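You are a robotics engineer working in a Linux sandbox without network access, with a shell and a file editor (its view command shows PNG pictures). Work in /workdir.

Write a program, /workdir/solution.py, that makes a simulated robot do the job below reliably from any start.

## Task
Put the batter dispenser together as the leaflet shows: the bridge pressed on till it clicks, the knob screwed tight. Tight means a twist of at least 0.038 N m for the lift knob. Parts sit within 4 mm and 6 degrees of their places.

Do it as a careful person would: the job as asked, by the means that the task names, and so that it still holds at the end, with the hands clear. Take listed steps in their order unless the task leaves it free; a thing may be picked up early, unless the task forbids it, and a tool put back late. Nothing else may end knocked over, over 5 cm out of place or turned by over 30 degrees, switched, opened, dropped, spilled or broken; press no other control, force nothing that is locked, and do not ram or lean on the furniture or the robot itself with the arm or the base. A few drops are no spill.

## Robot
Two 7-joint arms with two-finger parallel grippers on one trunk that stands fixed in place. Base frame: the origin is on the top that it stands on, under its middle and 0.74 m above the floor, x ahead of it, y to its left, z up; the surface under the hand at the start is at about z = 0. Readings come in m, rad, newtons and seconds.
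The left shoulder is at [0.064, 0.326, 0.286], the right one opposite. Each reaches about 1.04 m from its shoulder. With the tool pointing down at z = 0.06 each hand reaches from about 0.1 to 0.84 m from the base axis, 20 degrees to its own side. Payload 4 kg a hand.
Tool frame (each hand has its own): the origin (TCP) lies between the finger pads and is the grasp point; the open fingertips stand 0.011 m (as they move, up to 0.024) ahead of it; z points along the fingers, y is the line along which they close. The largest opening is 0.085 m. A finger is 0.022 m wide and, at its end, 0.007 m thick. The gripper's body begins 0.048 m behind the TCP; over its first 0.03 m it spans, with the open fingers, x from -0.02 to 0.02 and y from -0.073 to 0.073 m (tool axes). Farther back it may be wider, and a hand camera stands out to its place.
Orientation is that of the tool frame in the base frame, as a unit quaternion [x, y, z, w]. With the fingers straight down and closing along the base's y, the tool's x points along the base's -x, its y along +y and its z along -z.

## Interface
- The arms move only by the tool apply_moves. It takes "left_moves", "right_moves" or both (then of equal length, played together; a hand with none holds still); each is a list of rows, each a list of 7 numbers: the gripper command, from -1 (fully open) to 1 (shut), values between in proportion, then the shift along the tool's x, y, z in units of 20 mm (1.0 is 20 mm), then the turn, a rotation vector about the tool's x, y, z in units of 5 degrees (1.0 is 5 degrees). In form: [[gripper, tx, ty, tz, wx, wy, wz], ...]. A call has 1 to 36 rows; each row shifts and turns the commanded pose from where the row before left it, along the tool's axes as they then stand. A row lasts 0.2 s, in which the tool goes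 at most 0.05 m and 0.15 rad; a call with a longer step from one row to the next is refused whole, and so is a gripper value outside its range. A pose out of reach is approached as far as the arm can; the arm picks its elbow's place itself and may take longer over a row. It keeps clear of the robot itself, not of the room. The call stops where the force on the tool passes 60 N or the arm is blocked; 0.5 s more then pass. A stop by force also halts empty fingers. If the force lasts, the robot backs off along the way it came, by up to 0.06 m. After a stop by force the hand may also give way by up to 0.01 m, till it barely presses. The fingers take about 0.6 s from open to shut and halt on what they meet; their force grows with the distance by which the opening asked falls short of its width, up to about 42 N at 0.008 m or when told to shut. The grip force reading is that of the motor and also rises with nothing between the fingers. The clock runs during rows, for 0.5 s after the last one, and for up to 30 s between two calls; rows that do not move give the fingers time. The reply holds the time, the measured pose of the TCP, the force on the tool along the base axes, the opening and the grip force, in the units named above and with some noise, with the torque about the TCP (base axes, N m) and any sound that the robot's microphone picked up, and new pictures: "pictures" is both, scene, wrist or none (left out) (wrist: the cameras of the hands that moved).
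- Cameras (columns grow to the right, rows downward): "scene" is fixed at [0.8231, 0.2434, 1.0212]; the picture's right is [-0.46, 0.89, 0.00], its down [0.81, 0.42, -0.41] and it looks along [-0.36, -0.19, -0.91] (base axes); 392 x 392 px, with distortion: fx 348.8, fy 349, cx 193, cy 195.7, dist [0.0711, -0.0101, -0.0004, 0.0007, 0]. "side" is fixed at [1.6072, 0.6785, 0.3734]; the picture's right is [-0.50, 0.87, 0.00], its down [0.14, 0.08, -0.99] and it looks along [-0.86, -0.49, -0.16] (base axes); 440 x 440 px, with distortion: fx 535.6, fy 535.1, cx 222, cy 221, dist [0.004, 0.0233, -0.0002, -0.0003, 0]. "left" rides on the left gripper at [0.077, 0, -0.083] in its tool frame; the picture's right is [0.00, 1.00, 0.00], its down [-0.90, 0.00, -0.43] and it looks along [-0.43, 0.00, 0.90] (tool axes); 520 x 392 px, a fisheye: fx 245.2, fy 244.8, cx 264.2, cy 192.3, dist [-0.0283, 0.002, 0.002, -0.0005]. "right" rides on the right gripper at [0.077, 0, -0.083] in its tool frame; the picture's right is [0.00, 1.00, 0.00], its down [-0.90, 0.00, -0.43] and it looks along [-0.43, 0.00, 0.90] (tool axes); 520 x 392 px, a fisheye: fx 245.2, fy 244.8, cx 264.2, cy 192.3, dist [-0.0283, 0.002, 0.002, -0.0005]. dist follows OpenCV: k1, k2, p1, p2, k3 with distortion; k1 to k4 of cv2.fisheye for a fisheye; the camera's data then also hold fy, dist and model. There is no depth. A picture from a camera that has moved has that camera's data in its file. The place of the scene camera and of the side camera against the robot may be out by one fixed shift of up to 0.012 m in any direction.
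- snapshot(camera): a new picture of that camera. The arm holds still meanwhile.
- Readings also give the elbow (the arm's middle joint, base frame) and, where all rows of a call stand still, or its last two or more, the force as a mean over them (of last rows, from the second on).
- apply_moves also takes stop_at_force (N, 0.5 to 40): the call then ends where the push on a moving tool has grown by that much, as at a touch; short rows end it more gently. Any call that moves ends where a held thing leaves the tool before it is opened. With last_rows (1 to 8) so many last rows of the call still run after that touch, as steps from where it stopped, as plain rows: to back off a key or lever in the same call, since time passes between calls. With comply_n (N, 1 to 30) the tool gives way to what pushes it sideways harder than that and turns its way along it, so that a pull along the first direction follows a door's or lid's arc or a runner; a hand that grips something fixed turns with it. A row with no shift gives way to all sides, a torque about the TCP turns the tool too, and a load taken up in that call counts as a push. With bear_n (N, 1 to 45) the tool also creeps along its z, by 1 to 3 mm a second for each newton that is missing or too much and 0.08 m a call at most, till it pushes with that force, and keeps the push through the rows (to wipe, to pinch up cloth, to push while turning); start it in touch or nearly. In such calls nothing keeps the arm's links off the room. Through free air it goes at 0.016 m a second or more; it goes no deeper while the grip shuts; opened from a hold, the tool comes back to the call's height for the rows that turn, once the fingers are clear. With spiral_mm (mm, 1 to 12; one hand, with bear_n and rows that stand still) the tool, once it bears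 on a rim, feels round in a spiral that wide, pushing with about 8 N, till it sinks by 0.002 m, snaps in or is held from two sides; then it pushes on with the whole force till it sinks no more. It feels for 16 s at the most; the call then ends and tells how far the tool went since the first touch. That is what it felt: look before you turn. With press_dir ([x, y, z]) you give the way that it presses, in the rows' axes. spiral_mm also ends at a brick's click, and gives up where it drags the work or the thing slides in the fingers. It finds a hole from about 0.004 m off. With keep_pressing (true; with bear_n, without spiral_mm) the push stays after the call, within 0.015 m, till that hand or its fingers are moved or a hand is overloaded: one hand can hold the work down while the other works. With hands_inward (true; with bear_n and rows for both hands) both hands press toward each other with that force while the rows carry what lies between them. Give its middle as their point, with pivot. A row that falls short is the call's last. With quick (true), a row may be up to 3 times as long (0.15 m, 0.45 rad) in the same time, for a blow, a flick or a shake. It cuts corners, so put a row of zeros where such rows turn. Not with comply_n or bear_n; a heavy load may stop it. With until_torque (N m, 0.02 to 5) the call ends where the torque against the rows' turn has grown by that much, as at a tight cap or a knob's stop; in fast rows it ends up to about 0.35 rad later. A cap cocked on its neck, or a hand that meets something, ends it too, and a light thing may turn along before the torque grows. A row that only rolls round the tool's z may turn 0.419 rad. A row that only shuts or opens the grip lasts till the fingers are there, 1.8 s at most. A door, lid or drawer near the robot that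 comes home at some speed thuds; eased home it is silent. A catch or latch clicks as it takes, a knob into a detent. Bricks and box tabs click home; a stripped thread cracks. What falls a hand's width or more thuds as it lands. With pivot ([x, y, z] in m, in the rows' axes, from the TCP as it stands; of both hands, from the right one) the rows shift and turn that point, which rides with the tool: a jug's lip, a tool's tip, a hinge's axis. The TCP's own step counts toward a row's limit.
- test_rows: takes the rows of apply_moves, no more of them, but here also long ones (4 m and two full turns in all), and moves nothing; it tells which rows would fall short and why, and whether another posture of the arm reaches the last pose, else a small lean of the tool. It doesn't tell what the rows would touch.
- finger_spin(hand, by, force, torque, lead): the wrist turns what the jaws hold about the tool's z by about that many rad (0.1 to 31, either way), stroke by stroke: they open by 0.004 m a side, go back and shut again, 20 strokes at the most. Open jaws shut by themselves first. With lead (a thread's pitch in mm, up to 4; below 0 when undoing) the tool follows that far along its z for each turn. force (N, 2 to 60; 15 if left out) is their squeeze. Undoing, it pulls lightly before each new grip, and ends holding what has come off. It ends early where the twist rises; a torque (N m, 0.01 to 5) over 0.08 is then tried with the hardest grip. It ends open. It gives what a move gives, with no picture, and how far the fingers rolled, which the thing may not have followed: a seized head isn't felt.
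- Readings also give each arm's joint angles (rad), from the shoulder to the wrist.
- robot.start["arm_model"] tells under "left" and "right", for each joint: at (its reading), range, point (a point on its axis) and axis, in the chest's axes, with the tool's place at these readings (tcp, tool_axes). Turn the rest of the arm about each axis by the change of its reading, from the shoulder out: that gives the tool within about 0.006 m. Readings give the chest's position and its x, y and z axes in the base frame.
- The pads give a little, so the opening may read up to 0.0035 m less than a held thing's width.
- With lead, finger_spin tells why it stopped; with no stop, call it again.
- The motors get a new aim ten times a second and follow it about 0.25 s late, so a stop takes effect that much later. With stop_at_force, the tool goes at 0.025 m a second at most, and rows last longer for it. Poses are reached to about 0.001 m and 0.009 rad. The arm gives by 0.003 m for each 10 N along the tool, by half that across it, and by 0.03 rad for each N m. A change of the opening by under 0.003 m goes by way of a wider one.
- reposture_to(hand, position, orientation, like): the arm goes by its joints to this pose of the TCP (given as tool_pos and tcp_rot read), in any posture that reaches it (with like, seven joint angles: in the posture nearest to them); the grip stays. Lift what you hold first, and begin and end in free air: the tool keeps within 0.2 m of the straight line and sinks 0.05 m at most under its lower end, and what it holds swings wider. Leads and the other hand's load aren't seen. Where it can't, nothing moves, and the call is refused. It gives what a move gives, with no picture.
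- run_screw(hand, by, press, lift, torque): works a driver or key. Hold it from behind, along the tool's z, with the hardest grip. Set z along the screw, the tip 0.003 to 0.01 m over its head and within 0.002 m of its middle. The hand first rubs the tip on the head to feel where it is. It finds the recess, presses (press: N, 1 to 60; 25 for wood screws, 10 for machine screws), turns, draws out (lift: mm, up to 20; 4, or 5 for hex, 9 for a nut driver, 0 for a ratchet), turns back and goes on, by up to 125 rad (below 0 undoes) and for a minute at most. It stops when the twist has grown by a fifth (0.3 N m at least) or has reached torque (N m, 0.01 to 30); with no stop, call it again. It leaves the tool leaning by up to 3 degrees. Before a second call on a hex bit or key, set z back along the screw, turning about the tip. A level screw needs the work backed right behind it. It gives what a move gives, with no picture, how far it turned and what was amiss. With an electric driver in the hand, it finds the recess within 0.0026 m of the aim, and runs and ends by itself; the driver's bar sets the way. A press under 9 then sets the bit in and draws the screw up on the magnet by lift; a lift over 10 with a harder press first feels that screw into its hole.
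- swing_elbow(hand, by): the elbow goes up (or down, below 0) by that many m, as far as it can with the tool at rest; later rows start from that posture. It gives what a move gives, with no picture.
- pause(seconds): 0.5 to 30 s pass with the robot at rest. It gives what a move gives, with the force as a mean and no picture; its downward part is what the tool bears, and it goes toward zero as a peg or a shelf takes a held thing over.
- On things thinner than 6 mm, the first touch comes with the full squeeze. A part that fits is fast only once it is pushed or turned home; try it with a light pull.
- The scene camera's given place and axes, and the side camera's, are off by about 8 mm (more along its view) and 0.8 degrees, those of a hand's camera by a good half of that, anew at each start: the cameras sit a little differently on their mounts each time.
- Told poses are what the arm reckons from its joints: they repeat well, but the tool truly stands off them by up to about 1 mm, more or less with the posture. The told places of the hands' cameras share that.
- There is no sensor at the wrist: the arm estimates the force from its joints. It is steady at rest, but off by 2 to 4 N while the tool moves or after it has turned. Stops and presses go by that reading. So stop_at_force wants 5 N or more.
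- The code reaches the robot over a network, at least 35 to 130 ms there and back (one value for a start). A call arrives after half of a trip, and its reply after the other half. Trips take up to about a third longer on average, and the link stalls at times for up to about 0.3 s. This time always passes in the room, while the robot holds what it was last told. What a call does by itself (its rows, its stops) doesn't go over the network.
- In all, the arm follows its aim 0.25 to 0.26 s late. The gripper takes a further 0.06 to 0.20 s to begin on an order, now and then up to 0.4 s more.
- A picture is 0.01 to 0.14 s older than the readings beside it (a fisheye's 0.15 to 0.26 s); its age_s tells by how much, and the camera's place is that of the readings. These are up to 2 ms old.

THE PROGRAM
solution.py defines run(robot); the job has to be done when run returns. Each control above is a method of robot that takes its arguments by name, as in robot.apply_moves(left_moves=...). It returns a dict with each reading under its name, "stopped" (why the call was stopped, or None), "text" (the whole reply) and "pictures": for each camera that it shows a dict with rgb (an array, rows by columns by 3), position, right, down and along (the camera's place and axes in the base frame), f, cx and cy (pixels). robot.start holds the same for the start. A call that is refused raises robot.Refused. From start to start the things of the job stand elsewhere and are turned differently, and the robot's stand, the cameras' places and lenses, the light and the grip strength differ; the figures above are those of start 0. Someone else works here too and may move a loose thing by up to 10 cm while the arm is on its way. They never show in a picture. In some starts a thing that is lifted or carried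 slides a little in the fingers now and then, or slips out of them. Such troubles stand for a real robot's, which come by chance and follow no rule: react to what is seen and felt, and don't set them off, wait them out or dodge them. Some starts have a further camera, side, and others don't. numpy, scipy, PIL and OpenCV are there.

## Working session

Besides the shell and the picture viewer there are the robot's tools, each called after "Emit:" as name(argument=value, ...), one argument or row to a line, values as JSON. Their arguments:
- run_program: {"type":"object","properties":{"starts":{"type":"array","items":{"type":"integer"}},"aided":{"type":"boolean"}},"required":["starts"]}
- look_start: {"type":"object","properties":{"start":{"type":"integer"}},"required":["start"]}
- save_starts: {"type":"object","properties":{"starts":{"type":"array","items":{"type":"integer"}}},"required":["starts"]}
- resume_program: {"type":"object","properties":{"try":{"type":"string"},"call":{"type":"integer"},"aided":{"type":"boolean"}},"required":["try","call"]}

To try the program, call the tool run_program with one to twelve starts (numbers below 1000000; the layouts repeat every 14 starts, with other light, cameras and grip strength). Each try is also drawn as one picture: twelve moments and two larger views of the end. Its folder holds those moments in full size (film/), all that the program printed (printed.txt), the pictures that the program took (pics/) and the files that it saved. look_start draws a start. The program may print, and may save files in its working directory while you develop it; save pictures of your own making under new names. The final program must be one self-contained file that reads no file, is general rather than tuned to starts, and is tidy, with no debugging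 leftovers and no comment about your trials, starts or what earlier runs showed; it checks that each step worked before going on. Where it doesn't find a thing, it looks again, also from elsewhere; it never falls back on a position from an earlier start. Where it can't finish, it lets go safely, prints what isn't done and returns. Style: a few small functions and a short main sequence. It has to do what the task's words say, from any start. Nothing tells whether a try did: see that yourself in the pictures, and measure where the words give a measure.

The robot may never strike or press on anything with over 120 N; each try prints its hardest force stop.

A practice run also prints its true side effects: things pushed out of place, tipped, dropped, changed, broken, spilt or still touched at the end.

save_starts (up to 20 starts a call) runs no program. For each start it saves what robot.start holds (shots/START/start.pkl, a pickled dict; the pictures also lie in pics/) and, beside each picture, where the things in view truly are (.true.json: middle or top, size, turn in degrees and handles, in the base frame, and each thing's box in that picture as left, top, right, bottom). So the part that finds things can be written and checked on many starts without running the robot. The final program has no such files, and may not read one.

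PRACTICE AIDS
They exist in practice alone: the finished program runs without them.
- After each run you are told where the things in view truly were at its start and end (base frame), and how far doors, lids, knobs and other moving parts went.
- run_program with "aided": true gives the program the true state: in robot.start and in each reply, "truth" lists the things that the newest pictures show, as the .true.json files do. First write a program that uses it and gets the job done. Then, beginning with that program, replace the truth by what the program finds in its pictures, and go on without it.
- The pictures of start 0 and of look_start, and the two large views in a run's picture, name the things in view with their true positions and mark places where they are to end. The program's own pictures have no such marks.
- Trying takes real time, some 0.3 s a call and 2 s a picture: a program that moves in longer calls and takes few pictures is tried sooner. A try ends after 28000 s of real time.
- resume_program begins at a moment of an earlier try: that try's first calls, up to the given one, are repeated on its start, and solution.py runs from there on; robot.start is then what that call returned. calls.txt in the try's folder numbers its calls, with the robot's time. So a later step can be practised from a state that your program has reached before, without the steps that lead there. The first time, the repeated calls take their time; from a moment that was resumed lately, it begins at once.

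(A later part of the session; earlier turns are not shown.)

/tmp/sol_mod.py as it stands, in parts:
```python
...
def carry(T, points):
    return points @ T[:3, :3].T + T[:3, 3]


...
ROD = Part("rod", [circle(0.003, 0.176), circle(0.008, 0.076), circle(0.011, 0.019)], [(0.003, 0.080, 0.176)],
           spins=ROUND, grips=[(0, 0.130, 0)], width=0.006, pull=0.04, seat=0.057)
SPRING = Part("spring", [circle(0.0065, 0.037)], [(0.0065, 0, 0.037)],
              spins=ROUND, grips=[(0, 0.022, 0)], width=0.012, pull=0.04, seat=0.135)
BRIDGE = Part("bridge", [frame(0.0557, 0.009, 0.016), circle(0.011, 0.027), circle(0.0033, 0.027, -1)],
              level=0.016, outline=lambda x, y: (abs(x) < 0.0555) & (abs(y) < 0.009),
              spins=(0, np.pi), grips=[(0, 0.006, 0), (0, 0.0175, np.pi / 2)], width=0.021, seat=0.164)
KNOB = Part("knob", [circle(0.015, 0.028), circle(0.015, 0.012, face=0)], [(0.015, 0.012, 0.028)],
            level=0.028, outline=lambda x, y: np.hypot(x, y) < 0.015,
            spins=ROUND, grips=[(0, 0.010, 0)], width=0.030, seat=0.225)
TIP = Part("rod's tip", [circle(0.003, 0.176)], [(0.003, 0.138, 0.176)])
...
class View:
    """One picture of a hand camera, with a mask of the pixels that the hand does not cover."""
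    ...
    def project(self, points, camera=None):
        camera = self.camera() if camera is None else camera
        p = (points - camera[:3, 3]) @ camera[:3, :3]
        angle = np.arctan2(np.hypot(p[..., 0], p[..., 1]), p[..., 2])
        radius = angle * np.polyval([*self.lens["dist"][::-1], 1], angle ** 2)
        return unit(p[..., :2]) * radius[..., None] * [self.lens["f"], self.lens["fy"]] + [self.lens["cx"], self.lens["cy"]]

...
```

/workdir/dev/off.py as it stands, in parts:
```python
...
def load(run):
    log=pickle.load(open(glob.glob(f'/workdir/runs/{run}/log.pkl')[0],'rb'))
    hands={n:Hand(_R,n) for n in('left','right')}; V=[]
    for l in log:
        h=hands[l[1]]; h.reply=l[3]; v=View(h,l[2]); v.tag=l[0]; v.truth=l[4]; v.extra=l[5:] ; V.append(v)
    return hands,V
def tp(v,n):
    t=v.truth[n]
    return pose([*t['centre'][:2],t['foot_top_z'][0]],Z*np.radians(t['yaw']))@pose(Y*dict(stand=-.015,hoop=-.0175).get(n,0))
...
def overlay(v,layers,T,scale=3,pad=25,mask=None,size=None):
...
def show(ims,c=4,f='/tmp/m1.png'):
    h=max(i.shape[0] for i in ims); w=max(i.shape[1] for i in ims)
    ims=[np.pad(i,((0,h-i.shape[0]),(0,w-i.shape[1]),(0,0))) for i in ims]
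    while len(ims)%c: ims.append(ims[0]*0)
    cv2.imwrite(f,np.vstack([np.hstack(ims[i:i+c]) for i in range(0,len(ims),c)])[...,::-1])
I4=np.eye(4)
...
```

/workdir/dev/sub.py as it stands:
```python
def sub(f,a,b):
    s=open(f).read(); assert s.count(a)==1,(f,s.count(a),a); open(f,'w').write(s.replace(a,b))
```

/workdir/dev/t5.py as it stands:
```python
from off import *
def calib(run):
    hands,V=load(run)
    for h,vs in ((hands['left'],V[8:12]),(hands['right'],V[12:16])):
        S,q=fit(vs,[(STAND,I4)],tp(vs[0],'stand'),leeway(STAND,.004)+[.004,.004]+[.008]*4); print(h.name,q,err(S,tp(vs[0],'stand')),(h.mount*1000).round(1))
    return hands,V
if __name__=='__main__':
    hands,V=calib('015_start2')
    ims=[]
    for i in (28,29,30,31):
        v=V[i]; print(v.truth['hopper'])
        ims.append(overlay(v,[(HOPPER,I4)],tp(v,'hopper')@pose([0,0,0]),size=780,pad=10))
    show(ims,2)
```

```bash
cd /workdir; cut -c1-260 runs/016_start4/dev.txt
```

```text
calibrate stand #41 v11 0.88 err(0.4 1.6 0.0 -0.8d) tilt 0.0/0
calibrate stand #55 v15 0.91 err(-0.3 1.2 0.0 -0.3d) tilt 0.0/0
stock block #57 v15 0.88 err(-1.0 0.2 0.0 -0.0d) tilt 0.0/0
stock cup #57 v15 0.86 err(-1.0 1.4 0.0) tilt 0.0/0
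stock hoop #57 v15 0.87 err(1.1 0.7 0.0 -0.8d) tilt 0.0/0
stock hopper #57 v15 0.92 err(2.5 4.1 -0.1) tilt 0.0/0
stock bridge #57 v15 0.93 err(-0.9 -0.2 -0.0 0.0d) tilt 0.0/0

plan cup left cost 1.5 tilt 0

plan cup left cost 1.5 tilt 0
locate cup #63 v16 0.88 err(0.6 1.3 0.0) tilt 0.0/0
locate cup #66 v17 0.84 err(0.4 1.4 0.0) tilt 0.0/0
gripped cup #69 200s l [ 0.1415 -0.1766  0.0329] F [-1.4  0.7 -0.4] w 0.0505 44.1 true [0.141, -0.178, 0.015] [0.0, 0.03] -8.0 0
in hand cup #80 v19 0.81 err(-1.0 0.6 2.6) tilt 0.2/0 d [ 1.4  0.4 -1.4] [-0.1  0.2 -0. ]
locate stand #80 v19 0.93 err(0.2 1.8 0.0 -0.8d) tilt 0.0/0
   #83 237s apply_moves locate stand stopped in row 24 (left hand): the force on the tool changed by as much as was asked; the commanded pose now lies on the row's line, as far along as the tool got
placed cup #83 237s l [0.2762 0.0153 0.045 ] F [-1.1 -0.9  0.9] w 0.0505 43.6 true [0.276, 0.015, 0.027] [0.012, 0.042] -135.0 0
refine cup #93 v21 0.91 err(0.3 1.4 -0.3) tilt 0.3/0

plan hoop right cost 1.0 tilt 0

plan hoop right cost 1.0 tilt 0
locate hoop #101 v22 0.92 err(0.2 1.0 0.0 0.1d) tilt 0.0/0
locate hoop #104 v23 0.95 err(0.2 1.0 0.0 0.2d) tilt 0.0/0
gripped hoop #107 283s r [0.281  0.2777 0.0345] F [0.1 0.9 0.4] w 0.0281 44.0 true [0.343, 0.283, 0.017] [0.0, 0.034] 95.0 0
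in hand hoop #118 v25 0.93 err(-1.0 1.1 0.7 0.3d) tilt 0.1/0 d [-2.1  0.4 -0.6] [-0.1 -0.  -0.3]
locate stand #118 v25 0.91 err(-0.4 1.3 0.0 -0.4d) tilt 0.0/0
   #121 315s apply_moves locate stand stopped in row 24 (right hand): the force on the tool changed by as much as was asked; the commanded pose now lies on the row's line, as far along as the tool got
placed hoop #121 315s r [0.3489 0.046  0.1742] F [-2.5 -0.7  0.8] w 0.0281 44.5 true [0.291, 0.022, 0.157] [0.14, 0.174] -67.0 0
refine hoop #131 v27 0.92 err(0.1 1.1 0.7 -0.4d) tilt 0.8/1

plan hopper left cost 1.0 tilt 0

plan hopper left cost 1.0 tilt 0
locate hopper #139 v28 0.96 err(-0.3 0.7 0.1) tilt 0.0/0
locate hopper #142 v29 0.97 err(0.1 0.7 0.6) tilt 0.0/0
gripped hopper #145 354s l [0.3527 0.4771 0.1355] F [-0.2  0.2 -0.8] w 0.005 41.1 true [0.32, 0.511, 0.069] [0.009, 0.129] -68.0 0
in hand hopper #156 v31 0.75 err(1.0 0.4 -0.1) tilt 0.8/0 d [-0.6  1.3  0.4] [-0.4 -0.6 -0. ]
locate stand #156 v31 0.93 err(0.2 1.9 0.0 -0.9d) tilt 0.0/0
refine hoop #156 v31 0.91 err(0.7 1.7 0.5 -1.1d) tilt 0.9/1
   #159 388s apply_moves refine hoop stopped in row 24 (left hand): the force on the tool changed by as much as was asked; the commanded pose now lies on the row's line, as far along as the tool got
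placed hopper #159 388s l [0.2449 0.0531 0.1801] F [-1.1  0.6 -1.9] w 0.005 41.2 true [0.275, 0.015, 0.114] [0.053, 0.175] 105.0 1
refine hopper #169 v33 0.86 err(0.5 1.0 1.4) tilt 0.9/1

plan rod left cost 0.0 tilt 0

plan rod left cost 0.0 tilt 0
locate block #176 v34 0.89 err(0.8 1.1 0.0 -0.1d) tilt 0.0/0
locate block #179 v35 0.87 err(0.4 1.2 0.0 -0.3d) tilt 0.0/0
gripped rod #182 420s l [ 0.3567 -0.2388  0.1624] F [1.5 0.2 0.4] w 0.0056 41.8 true [0.356, -0.24, 0.096] [0.008, 0.184] -60.0 0
in hand rod #193 v37 0.94 err(0.6 0.6 1.1) tilt 0.6/0 d [0.7 0.1 0.1] [ 0.1 -0.5 -0. ]
locate stand #193 v37 0.91 err(0.9 2.2 0.0 -0.9d) tilt 0.0/0
refine hopper #193 v37 0.92 err(1.1 1.4 1.1) tilt 1.1/1
placed rod #196 450s l [0.2777 0.0163 0.2119] F [1.8 0.5 5.3] w 0.0056 41.9 true [0.276, 0.015, 0.145] [0.057, 0.233] -66.0 1
refine rod #205 v39 0.82 err(-0.3 0.6 1.7) tilt 1.4/1

plan spring left cost 0.4 tilt 0

plan spring left cost 0.4 tilt 0
locate block #211 v40 0.89 err(0.8 1.1 0.0 -0.4d) tilt 0.0/0
locate block #214 v41 0.81 err(0.5 0.9 0.0 -0.3d) tilt 0.0/0
gripped spring #217 487s l [ 0.3777 -0.2746  0.0712] F [ 1.3  0.3 -0.9] w 0.0125 43.3 true [0.377, -0.274, 0.045] [0.026, 0.063] -43.0 0
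in hand spring #228 v43 0.92 err(-0.3 0.5 -1.0) tilt 0.2/0 d [-1.4  0.1 -0.1] [ 0.  0. -0.]
locate stand #228 v43 0.84 err(0.5 2.0 0.0 -0.8d) tilt 0.0/0
refine rod #228 v43 0.76 err(-0.5 0.7 1.7) tilt 1.2/1
   #230 512s apply_moves refine rod stopped in row 16 (left hand): the force on the tool changed by as much as was asked; the commanded pose now lies on the row's line, as far along as the tool got
threaded spring #230 512s l [0.2729 0.0117 0.2661] F [-0.2  0.5 -0.5] w 0.0125 44.0 true [0.274, 0.012, 0.239] [0.221, 0.258] -155.0 0
   #231 514s apply_moves threaded spring stopped in row 2 (left hand): the force on the tool changed by as much as was asked; the commanded pose now lies on the row's line, as far along as the tool got
placed spring #231 514s l [0.2727 0.0117 0.266 ] F [ 0.  -0.2  2.3] w 0.0125 43.4 true [0.274, 0.012, 0.239] [0.221, 0.258] -155.0 0
   #232 515s apply_moves placed spring heard: thud
refine spring #240 v45 0.80 err(0.0 0.4 0.2) tilt 0.1/1

plan bridge left cost 0.0 tilt 0

plan bridge left cost 0.0 tilt 0
locate bridge #247 v46 0.95 err(-0.3 0.5 0.0 -0.6d) tilt 0.0/0
locate bridge #250 v47 0.91 err(-0.2 0.7 -0.0 -0.4d) tilt 0.0/0
gripped bridge #253 557s l [ 0.4306 -0.0793  0.0299] F [ 0.1  1.1 -0.9] w 0.0208 43.8 true [0.431, -0.08, 0.014] [0.0, 0.027] -94.0 0
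in hand bridge #264 v49 0.96 err(-0.6 1.4 0.5 -0.7d) tilt 0.2/0 d [-1.5 -0.2 -0.4] [-0.  -0.  -0.2]
locate stand #264 v49 0.81 err(0.1 1.5 0.0 -0.5d) tilt 0.0/0
refine hopper #264 v49 0.86 err(0.0 0.4 1.4) tilt 1.3/1
refine rod #264 v49 0.74 err(-0.2 0.8 1.7) tilt 0.6/1
threaded bridge #266 586s l [0.2746 0.0125 0.2305] F [-0.5 -0.8  0.9] w 0.0208 43.9 true [0.275, 0.013, 0.214] [0.2, 0.228] 114.0 0
   #267 590s apply_moves threaded bridge heard: snap
placed bridge #267 590s l [0.2742 0.0139 0.1939] F [-0.4  1.3  4.7] w 0.0208 44.3 true [0.274, 0.014, 0.177] [0.164, 0.191] 114.0 1
refine bridge #277 v51 0.89 err(0.1 0.6 1.2 -0.5d) tilt 0.2/1

plan knob right cost 5.6 tilt 0

plan knob right cost 5.6 tilt 0
locate block #285 v52 0.93 err(-0.7 1.1 0.0 0.1d) tilt 0.0/0
locate block #288 v53 0.85 err(-0.7 0.7 0.0 0.2d) tilt 0.0/0
gripped knob #291 630s r [ 0.3966 -0.3104  0.0598] F [-0.3  2.   0.7] w 0.03 43.9 true [0.397, -0.312, 0.04] [0.026, 0.054] -60.0 0
in hand knob #302 v55 0.66 err(3.8 1.8 -6.4) tilt 2.2/0 d [-2.4  0.1  5.9] [ 0.  -2.4  0. ]
locate stand #302 v55 0.87 err(-0.4 1.4 0.0 -0.4d) tilt 0.0/0
refine rod #302 v55 0.86 err(-1.6 1.1 1.6) tilt 1.0/1
threaded knob #304 657s r [0.2707 0.0139 0.2674] F [-2.2  1.5  1.6] w 0.03 43.5 true [0.269, 0.013, 0.248] [0.233, 0.263] -159.0 3
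   REFUSED reposture_to threaded knob it found no way there; nothing moved
   REFUSED reposture_to threaded knob it found no way there; nothing moved
{'last': 1797989273, 'cpu': 22, 'apply_moves ': 135, 'apply_moves  n': 108, 'reposture_to ': 211, 'reposture_to  n': 38, 'pause ': 52, 'pause  n': 56, 'snapshot ': 54, 'snapshot  n': 56, 'apply_moves stop_at_force': 144, 'apply_moves stop_at_force n': 48}
```

```bash
cd /workdir/dev; cat > t8.py <<'E'
from off import *
import t5
def notes(run): return pickle.load(open(f'/workdir/runs/{run}/notes.pkl','rb'))
def crop(v,P,r=60,size=480):
    u=v.project(np.array([P]))[0]; s=size/(2*r)
    M=np.array([[s,0,(.5-u[0]+r)*s-.5],[0,s,(.5-u[1]+r)*s-.5]])
    return cv2.warpAffine((255*(v.lens['rgb']/255)**.75).astype(np.uint8),M,(size,size),flags=cv2.INTER_CUBIC)
if __name__=='__main__':
    hands,V=t5.calib('016_start4'); N=notes('016_start4'); ims=[]
    for tag,name,i,a in N:
        if tag=='in hand' and name in('knob','spring','rod','bridge'):
            P=dict(knob=KNOB,spring=SPRING,rod=ROD,bridge=BRIDGE)[name]
            ims+=[crop(V[i],carry(V[i].tool,Z*.015),70),overlay(V[i],[(P,I4)],a[0],size=480,pad=25)]
        if tag=='refine' and name=='rod' and i>40:
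            ims+=[overlay(V[j],[(TIP,I4)],a[0],size=480,pad=25) for j in(i-1,i)]
    show(ims,4)
E
python -B t8.py
```

```text
left 0.8816 (0.4 1.6 0.0 -0.8d) [  0.8  -2.8  -0.9 -17.7  -3.7  -2.5]
right 0.9147679324894514 (-0.3 1.2 0.0 -0.3d) [ 3.5 -5.7  6.1 -6.9  2.5  0.5]
```

View /tmp/m1.png

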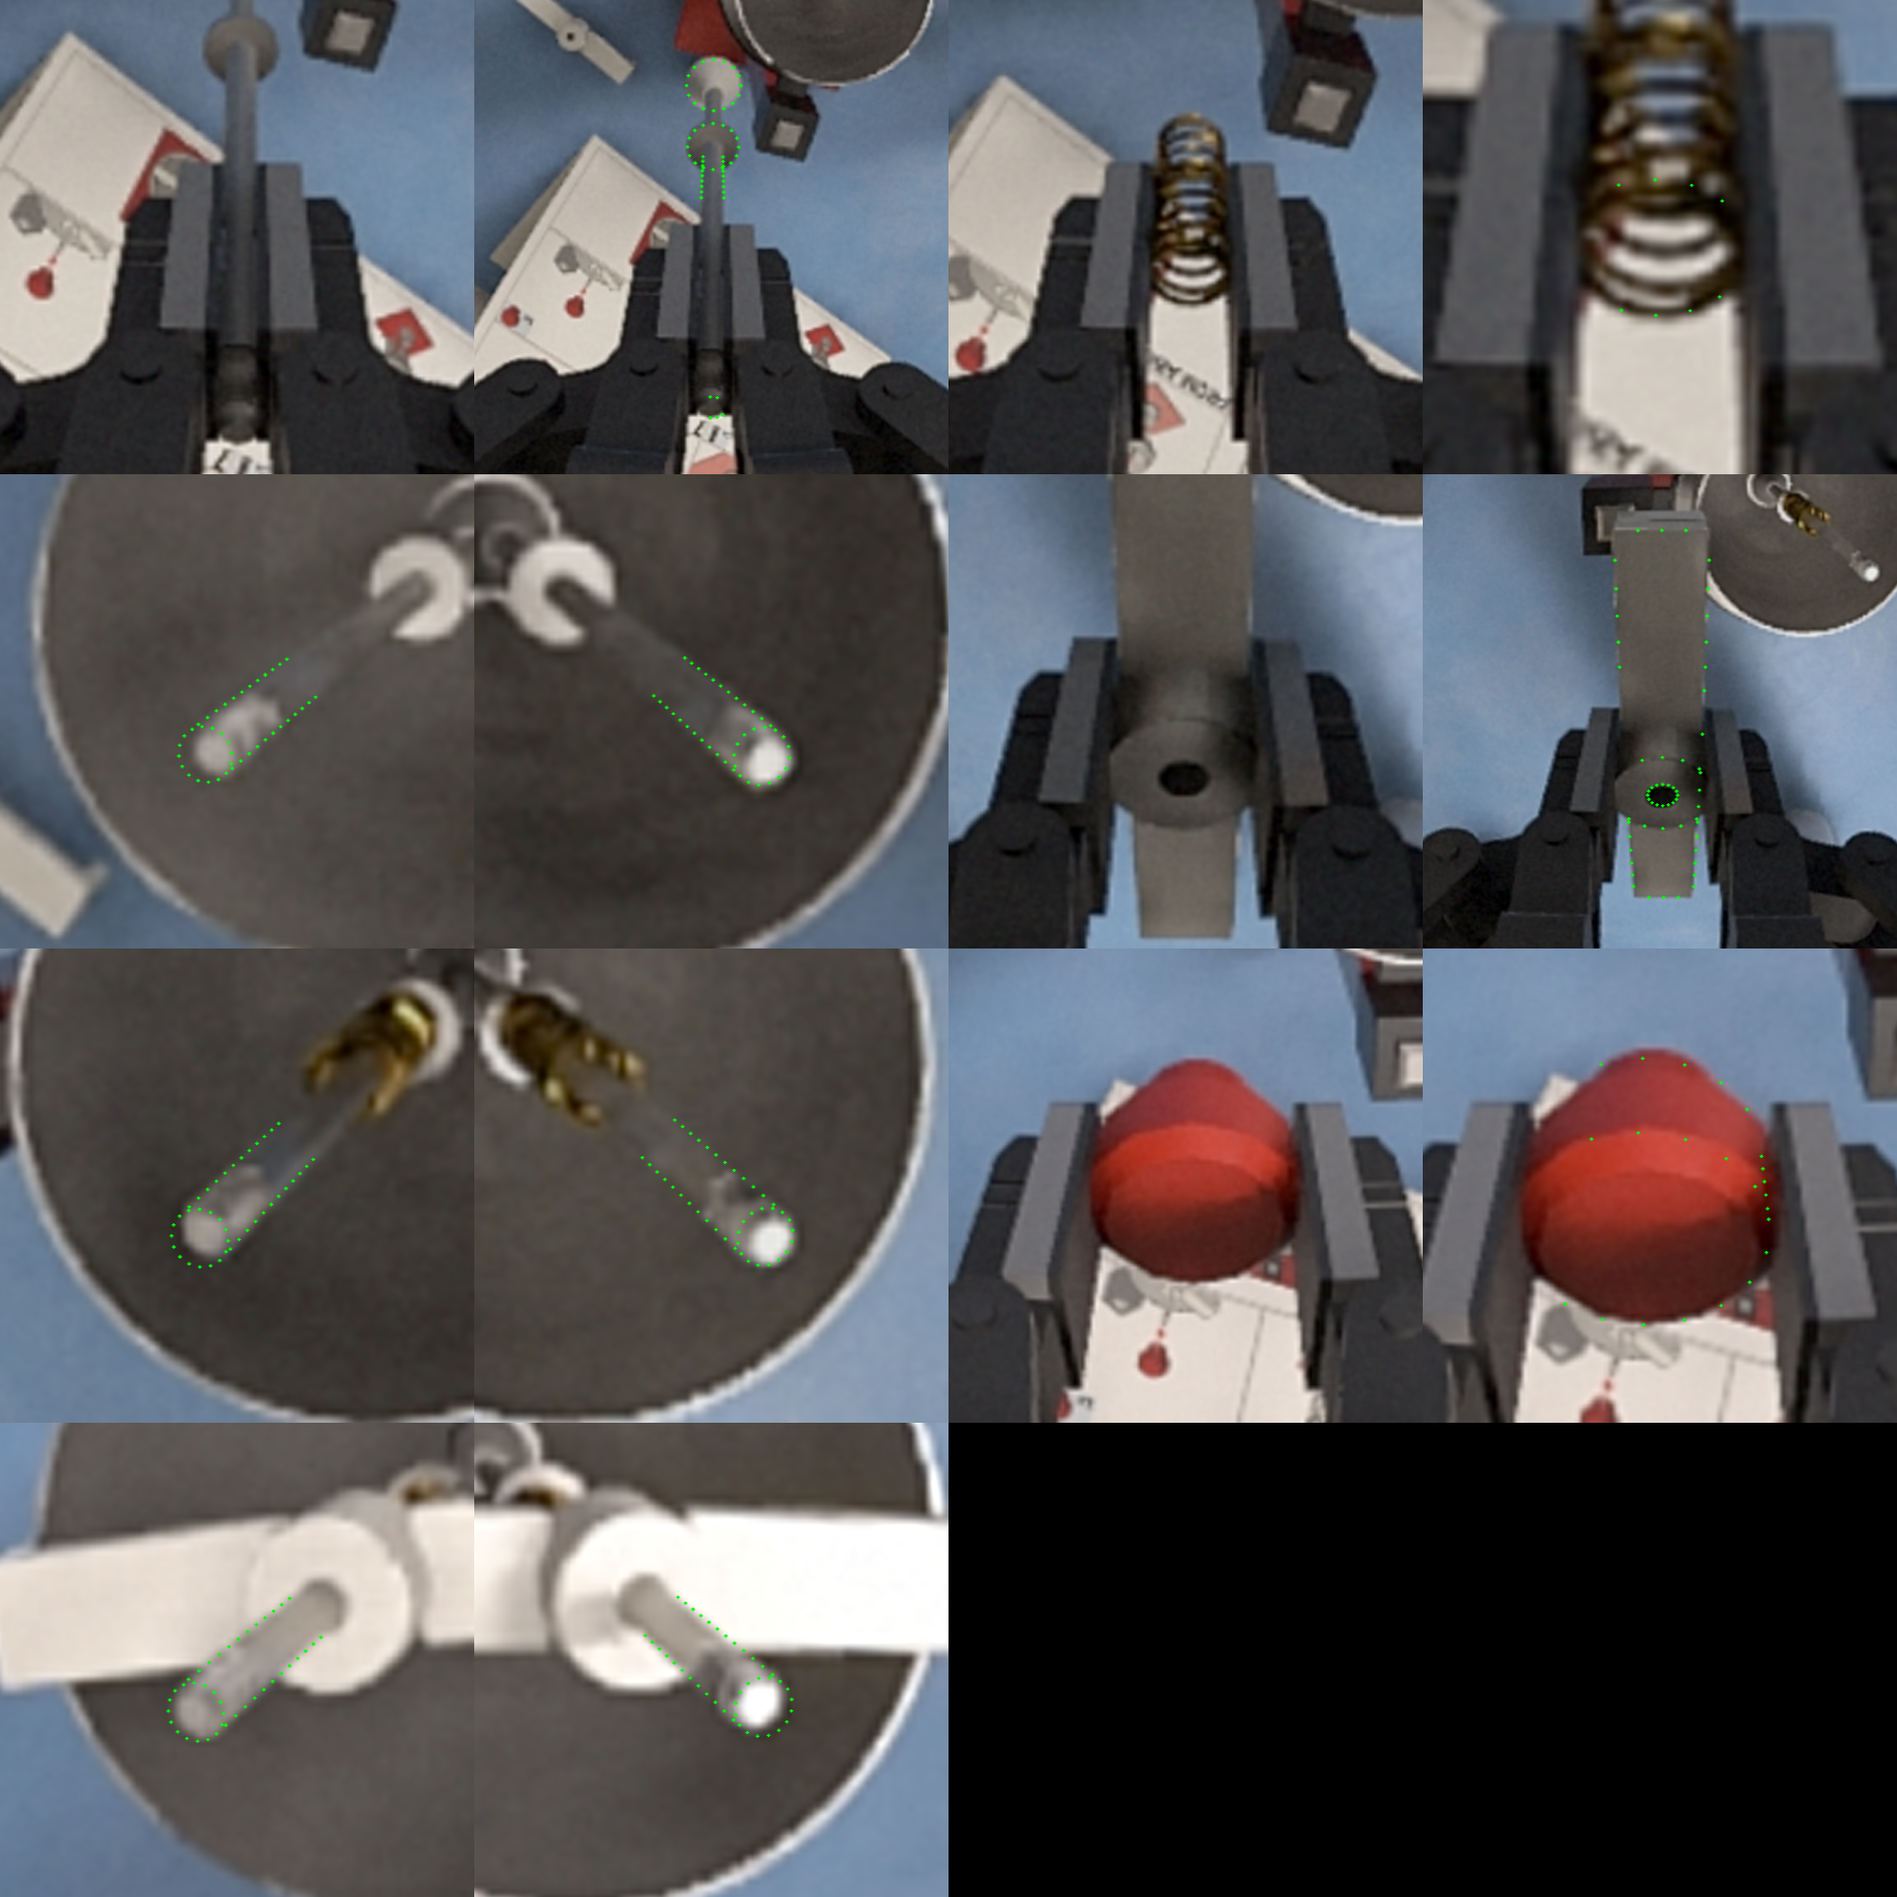

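View /workdir/runs/016_start4/film.png

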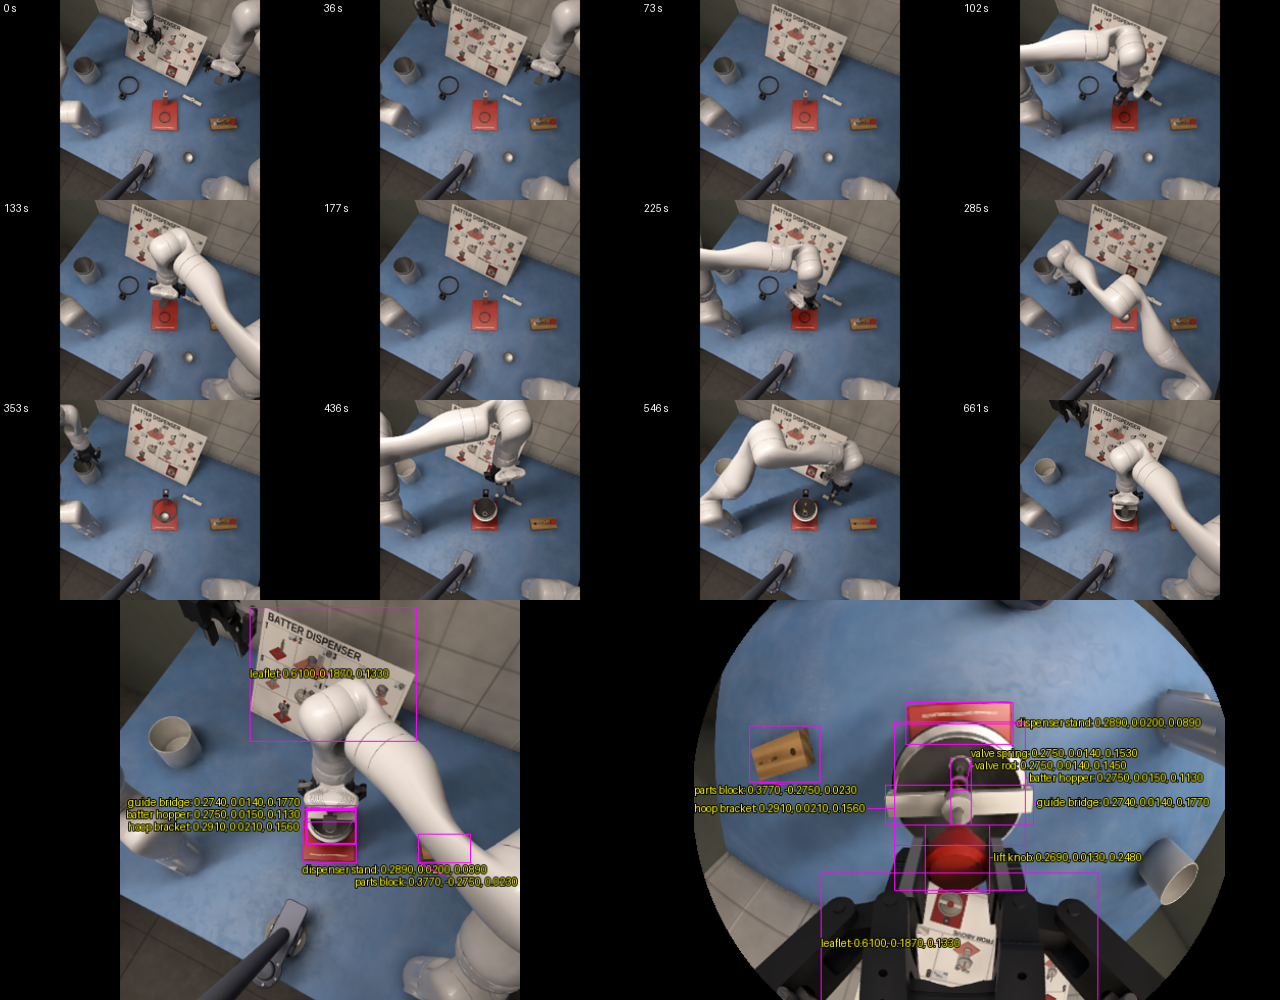

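```bash
cd /workdir/dev; python -B - <<'E'
from sub import sub
sub('t5.py','''    return hands,V
if''','''    for v in V[16:]:
        keep=v.hand.reply; v.hand.reply=v.reply; w=View(v.hand,v.lens); v.clear=v.free=w.clear; v.hand.reply=keep
    return hands,V
if''')
sub('off.py','v.tag=l[0];','v.tag=l[0]; v.reply=l[3];')
E
ls ../runs/01[0-3]_start4/ ../runs/01[0-3]_start4/pics | head -80; python -B - <<'E'
from t8 import *
hands,V=t5.calib('016_start4'); ims=[]
for i in (34,35,40,41,52,53):
    v=V[i]; ims.append(crop(v,carry(tp(v,'knob'),Z*.014),35,480))
for i in (40,41):
    v=V[i]; ims.append(crop(v,carry(tp(v,'spring'),Z*.018),35,480))
for i in (54,55):
    v=V[i]; ims.append(crop(v,carry(v.tool,Z*.02),50,480))
for i in (42,43):
    v=V[i]; ims.append(crop(v,carry(v.tool,Z*.025),40,480))
show(ims,4)
E
```

```text
../runs/010_start4/:
calls.txt
film
film.png
log.pkl
pics
printed.txt
solution.py

../runs/010_start4/pics:
226_left.json
226_left.png
230_left.json
230_left.png
233_left.json
233_left.png

../runs/011_start4/:
calls.txt
film
film.png
log.pkl
pics
printed.txt
solution.py

../runs/011_start4/pics:
239_scene.json
239_scene.png
241_scene.json
241_scene.png
243_scene.json
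243_scene.png
245_scene.json
245_scene.png
247_scene.json
247_scene.png
249_scene.json
249_scene.png
251_scene.json
251_scene.png
255_right.json
255_right.png
256_scene.json
256_scene.png
257_scene.json
257_scene.png
262_right.json
262_right.png
268_right.json
268_right.png
269_scene.json
269_scene.png
274_right.json
274_right.png
275_scene.json
275_scene.png
278_right.json
278_right.png
281_right.json
281_right.png
282_scene.json
282_scene.png
285_scene.json
285_scene.png
288_scene.json
288_scene.png
291_scene.json
291_scene.png

../runs/012_start4/:
calls.txt
film
film.png
log.pkl
pics
printed.txt
solution.py

../runs/012_start4/pics:
left 0.8816 (0.4 1.6 0.0 -0.8d) [  0.8  -2.8  -0.9 -17.7  -3.7  -2.5]
right 0.9147679324894514 (-0.3 1.2 0.0 -0.3d) [ 3.5 -5.7  6.1 -6.9  2.5  0.5]
```

View /tmp/m1.png

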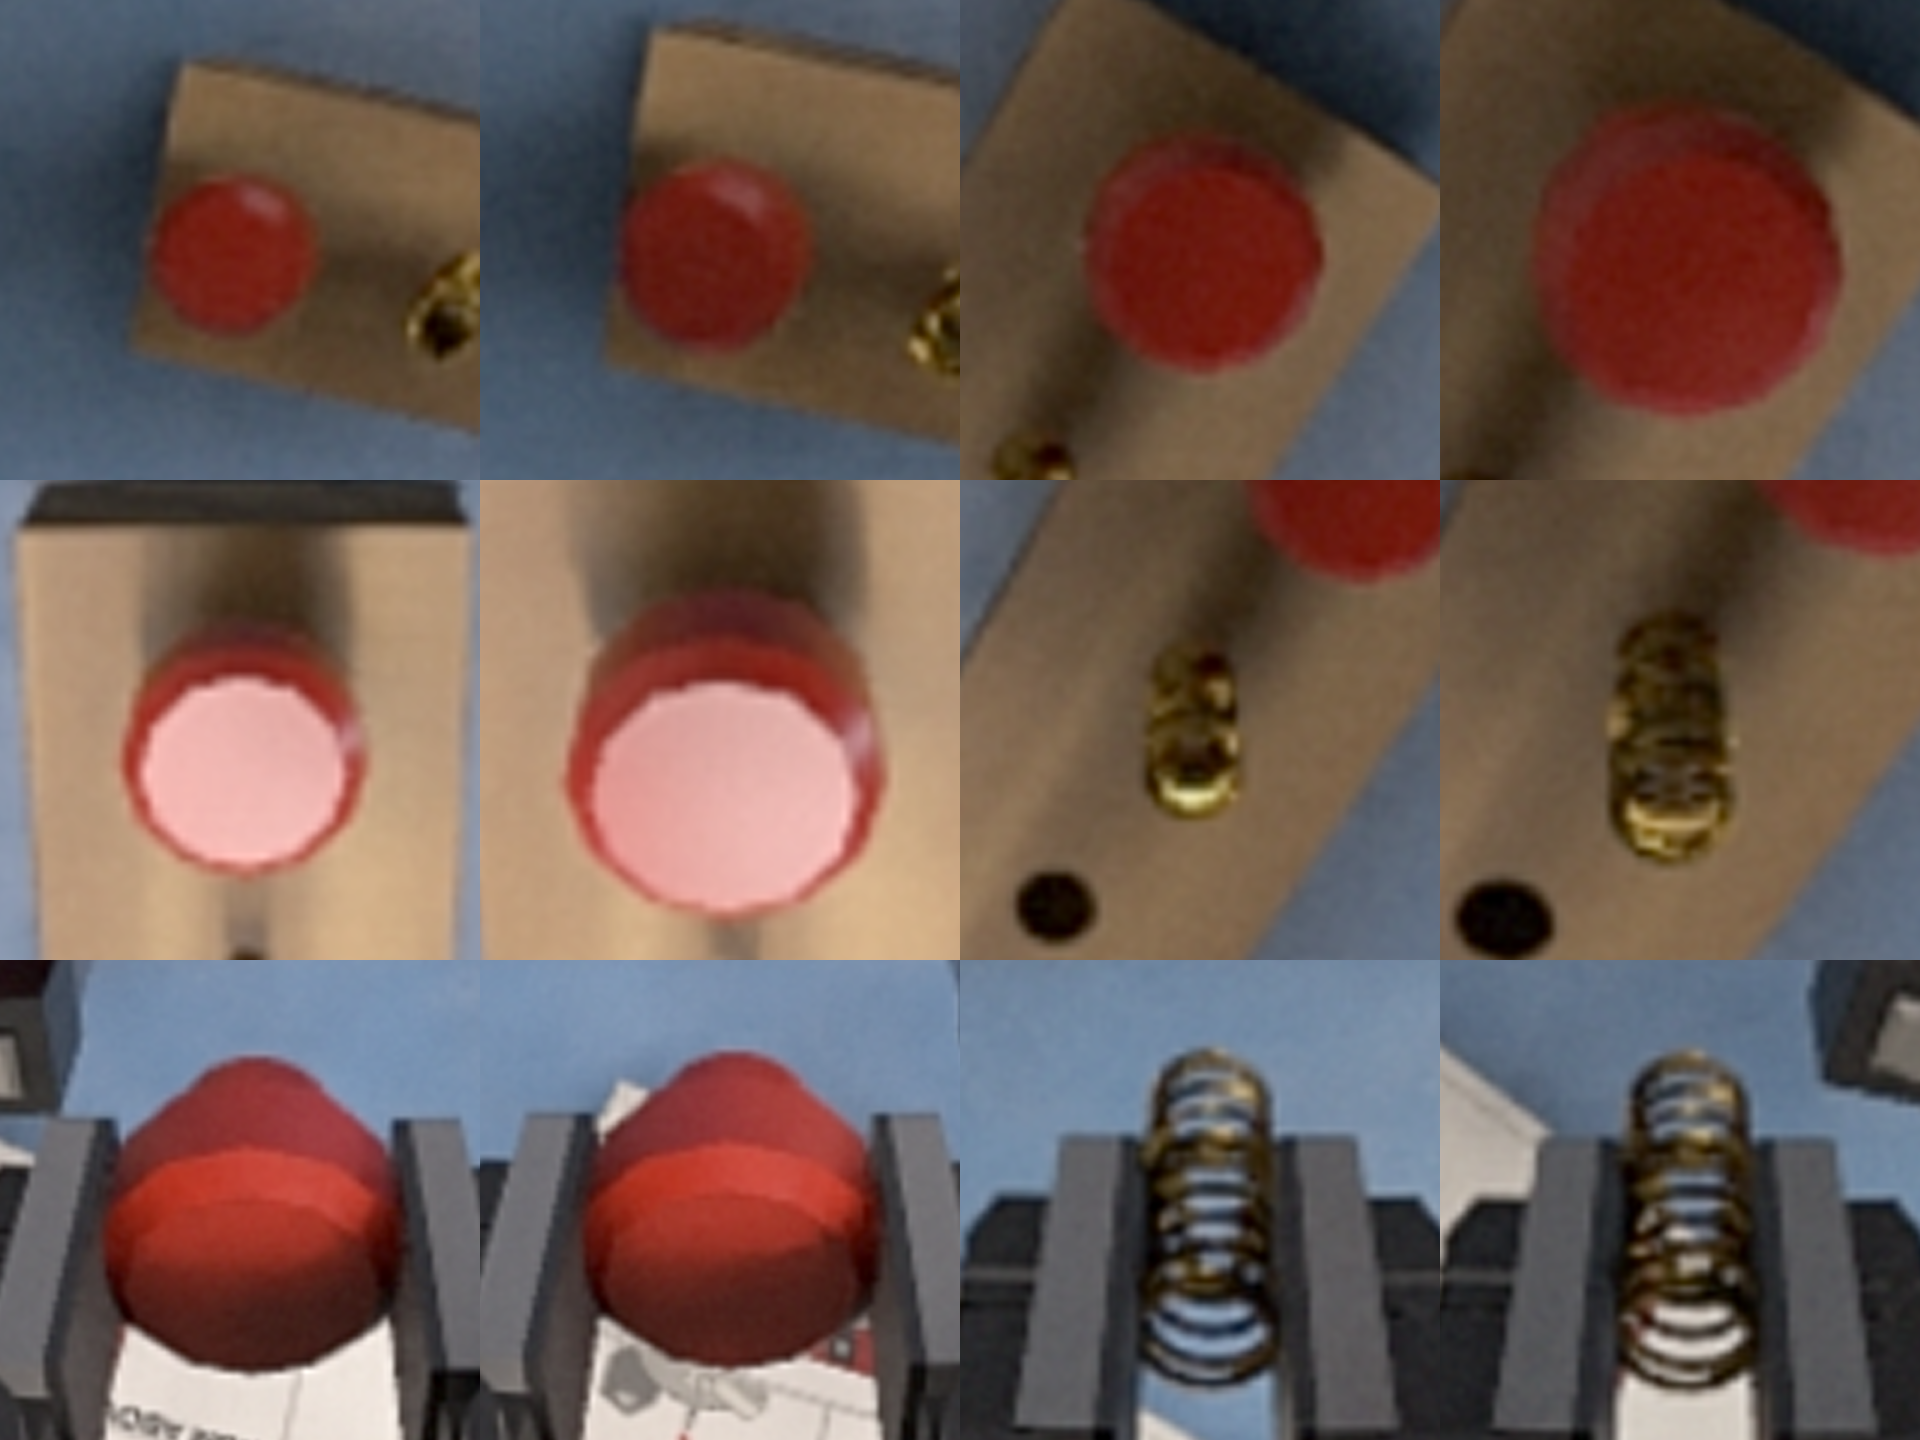

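```bash
cd /workdir/dev; python -B - <<'E'
from t8 import *
import json
log=pickle.load(open('/workdir/runs/011_start4/log.pkl','rb'))
print([(l[0],l[1]) for l in log])
ims=[]
for f in sorted(glob.glob('/workdir/runs/01[123]_start4/pics/*_right.png')+glob.glob('/workdir/runs/01[123]_start4/pics/*_left.png'))[:12]:
    print(f); ims.append(cv2.imread(f)[...,::-1])
show(ims,3)
E
```

```text
[('bridge done', 'right'), ('knob', 'right'), ('knob held', 'right'), ('knob over', 'right'), ('knob near', 'right'), ('knob down', 'right')]
/workdir/runs/011_start4/pics/255_right.png
/workdir/runs/011_start4/pics/262_right.png
/workdir/runs/011_start4/pics/268_right.png
/workdir/runs/011_start4/pics/274_right.png
/workdir/runs/011_start4/pics/278_right.png
/workdir/runs/011_start4/pics/281_right.png
/workdir/runs/012_start4/pics/291_left.png
/workdir/runs/012_start4/pics/295_left.png
/workdir/runs/012_start4/pics/298_left.png
/workdir/runs/012_start4/pics/304_left.png
/workdir/runs/012_start4/pics/309_left.png
/workdir/runs/012_start4/pics/314_left.png
```

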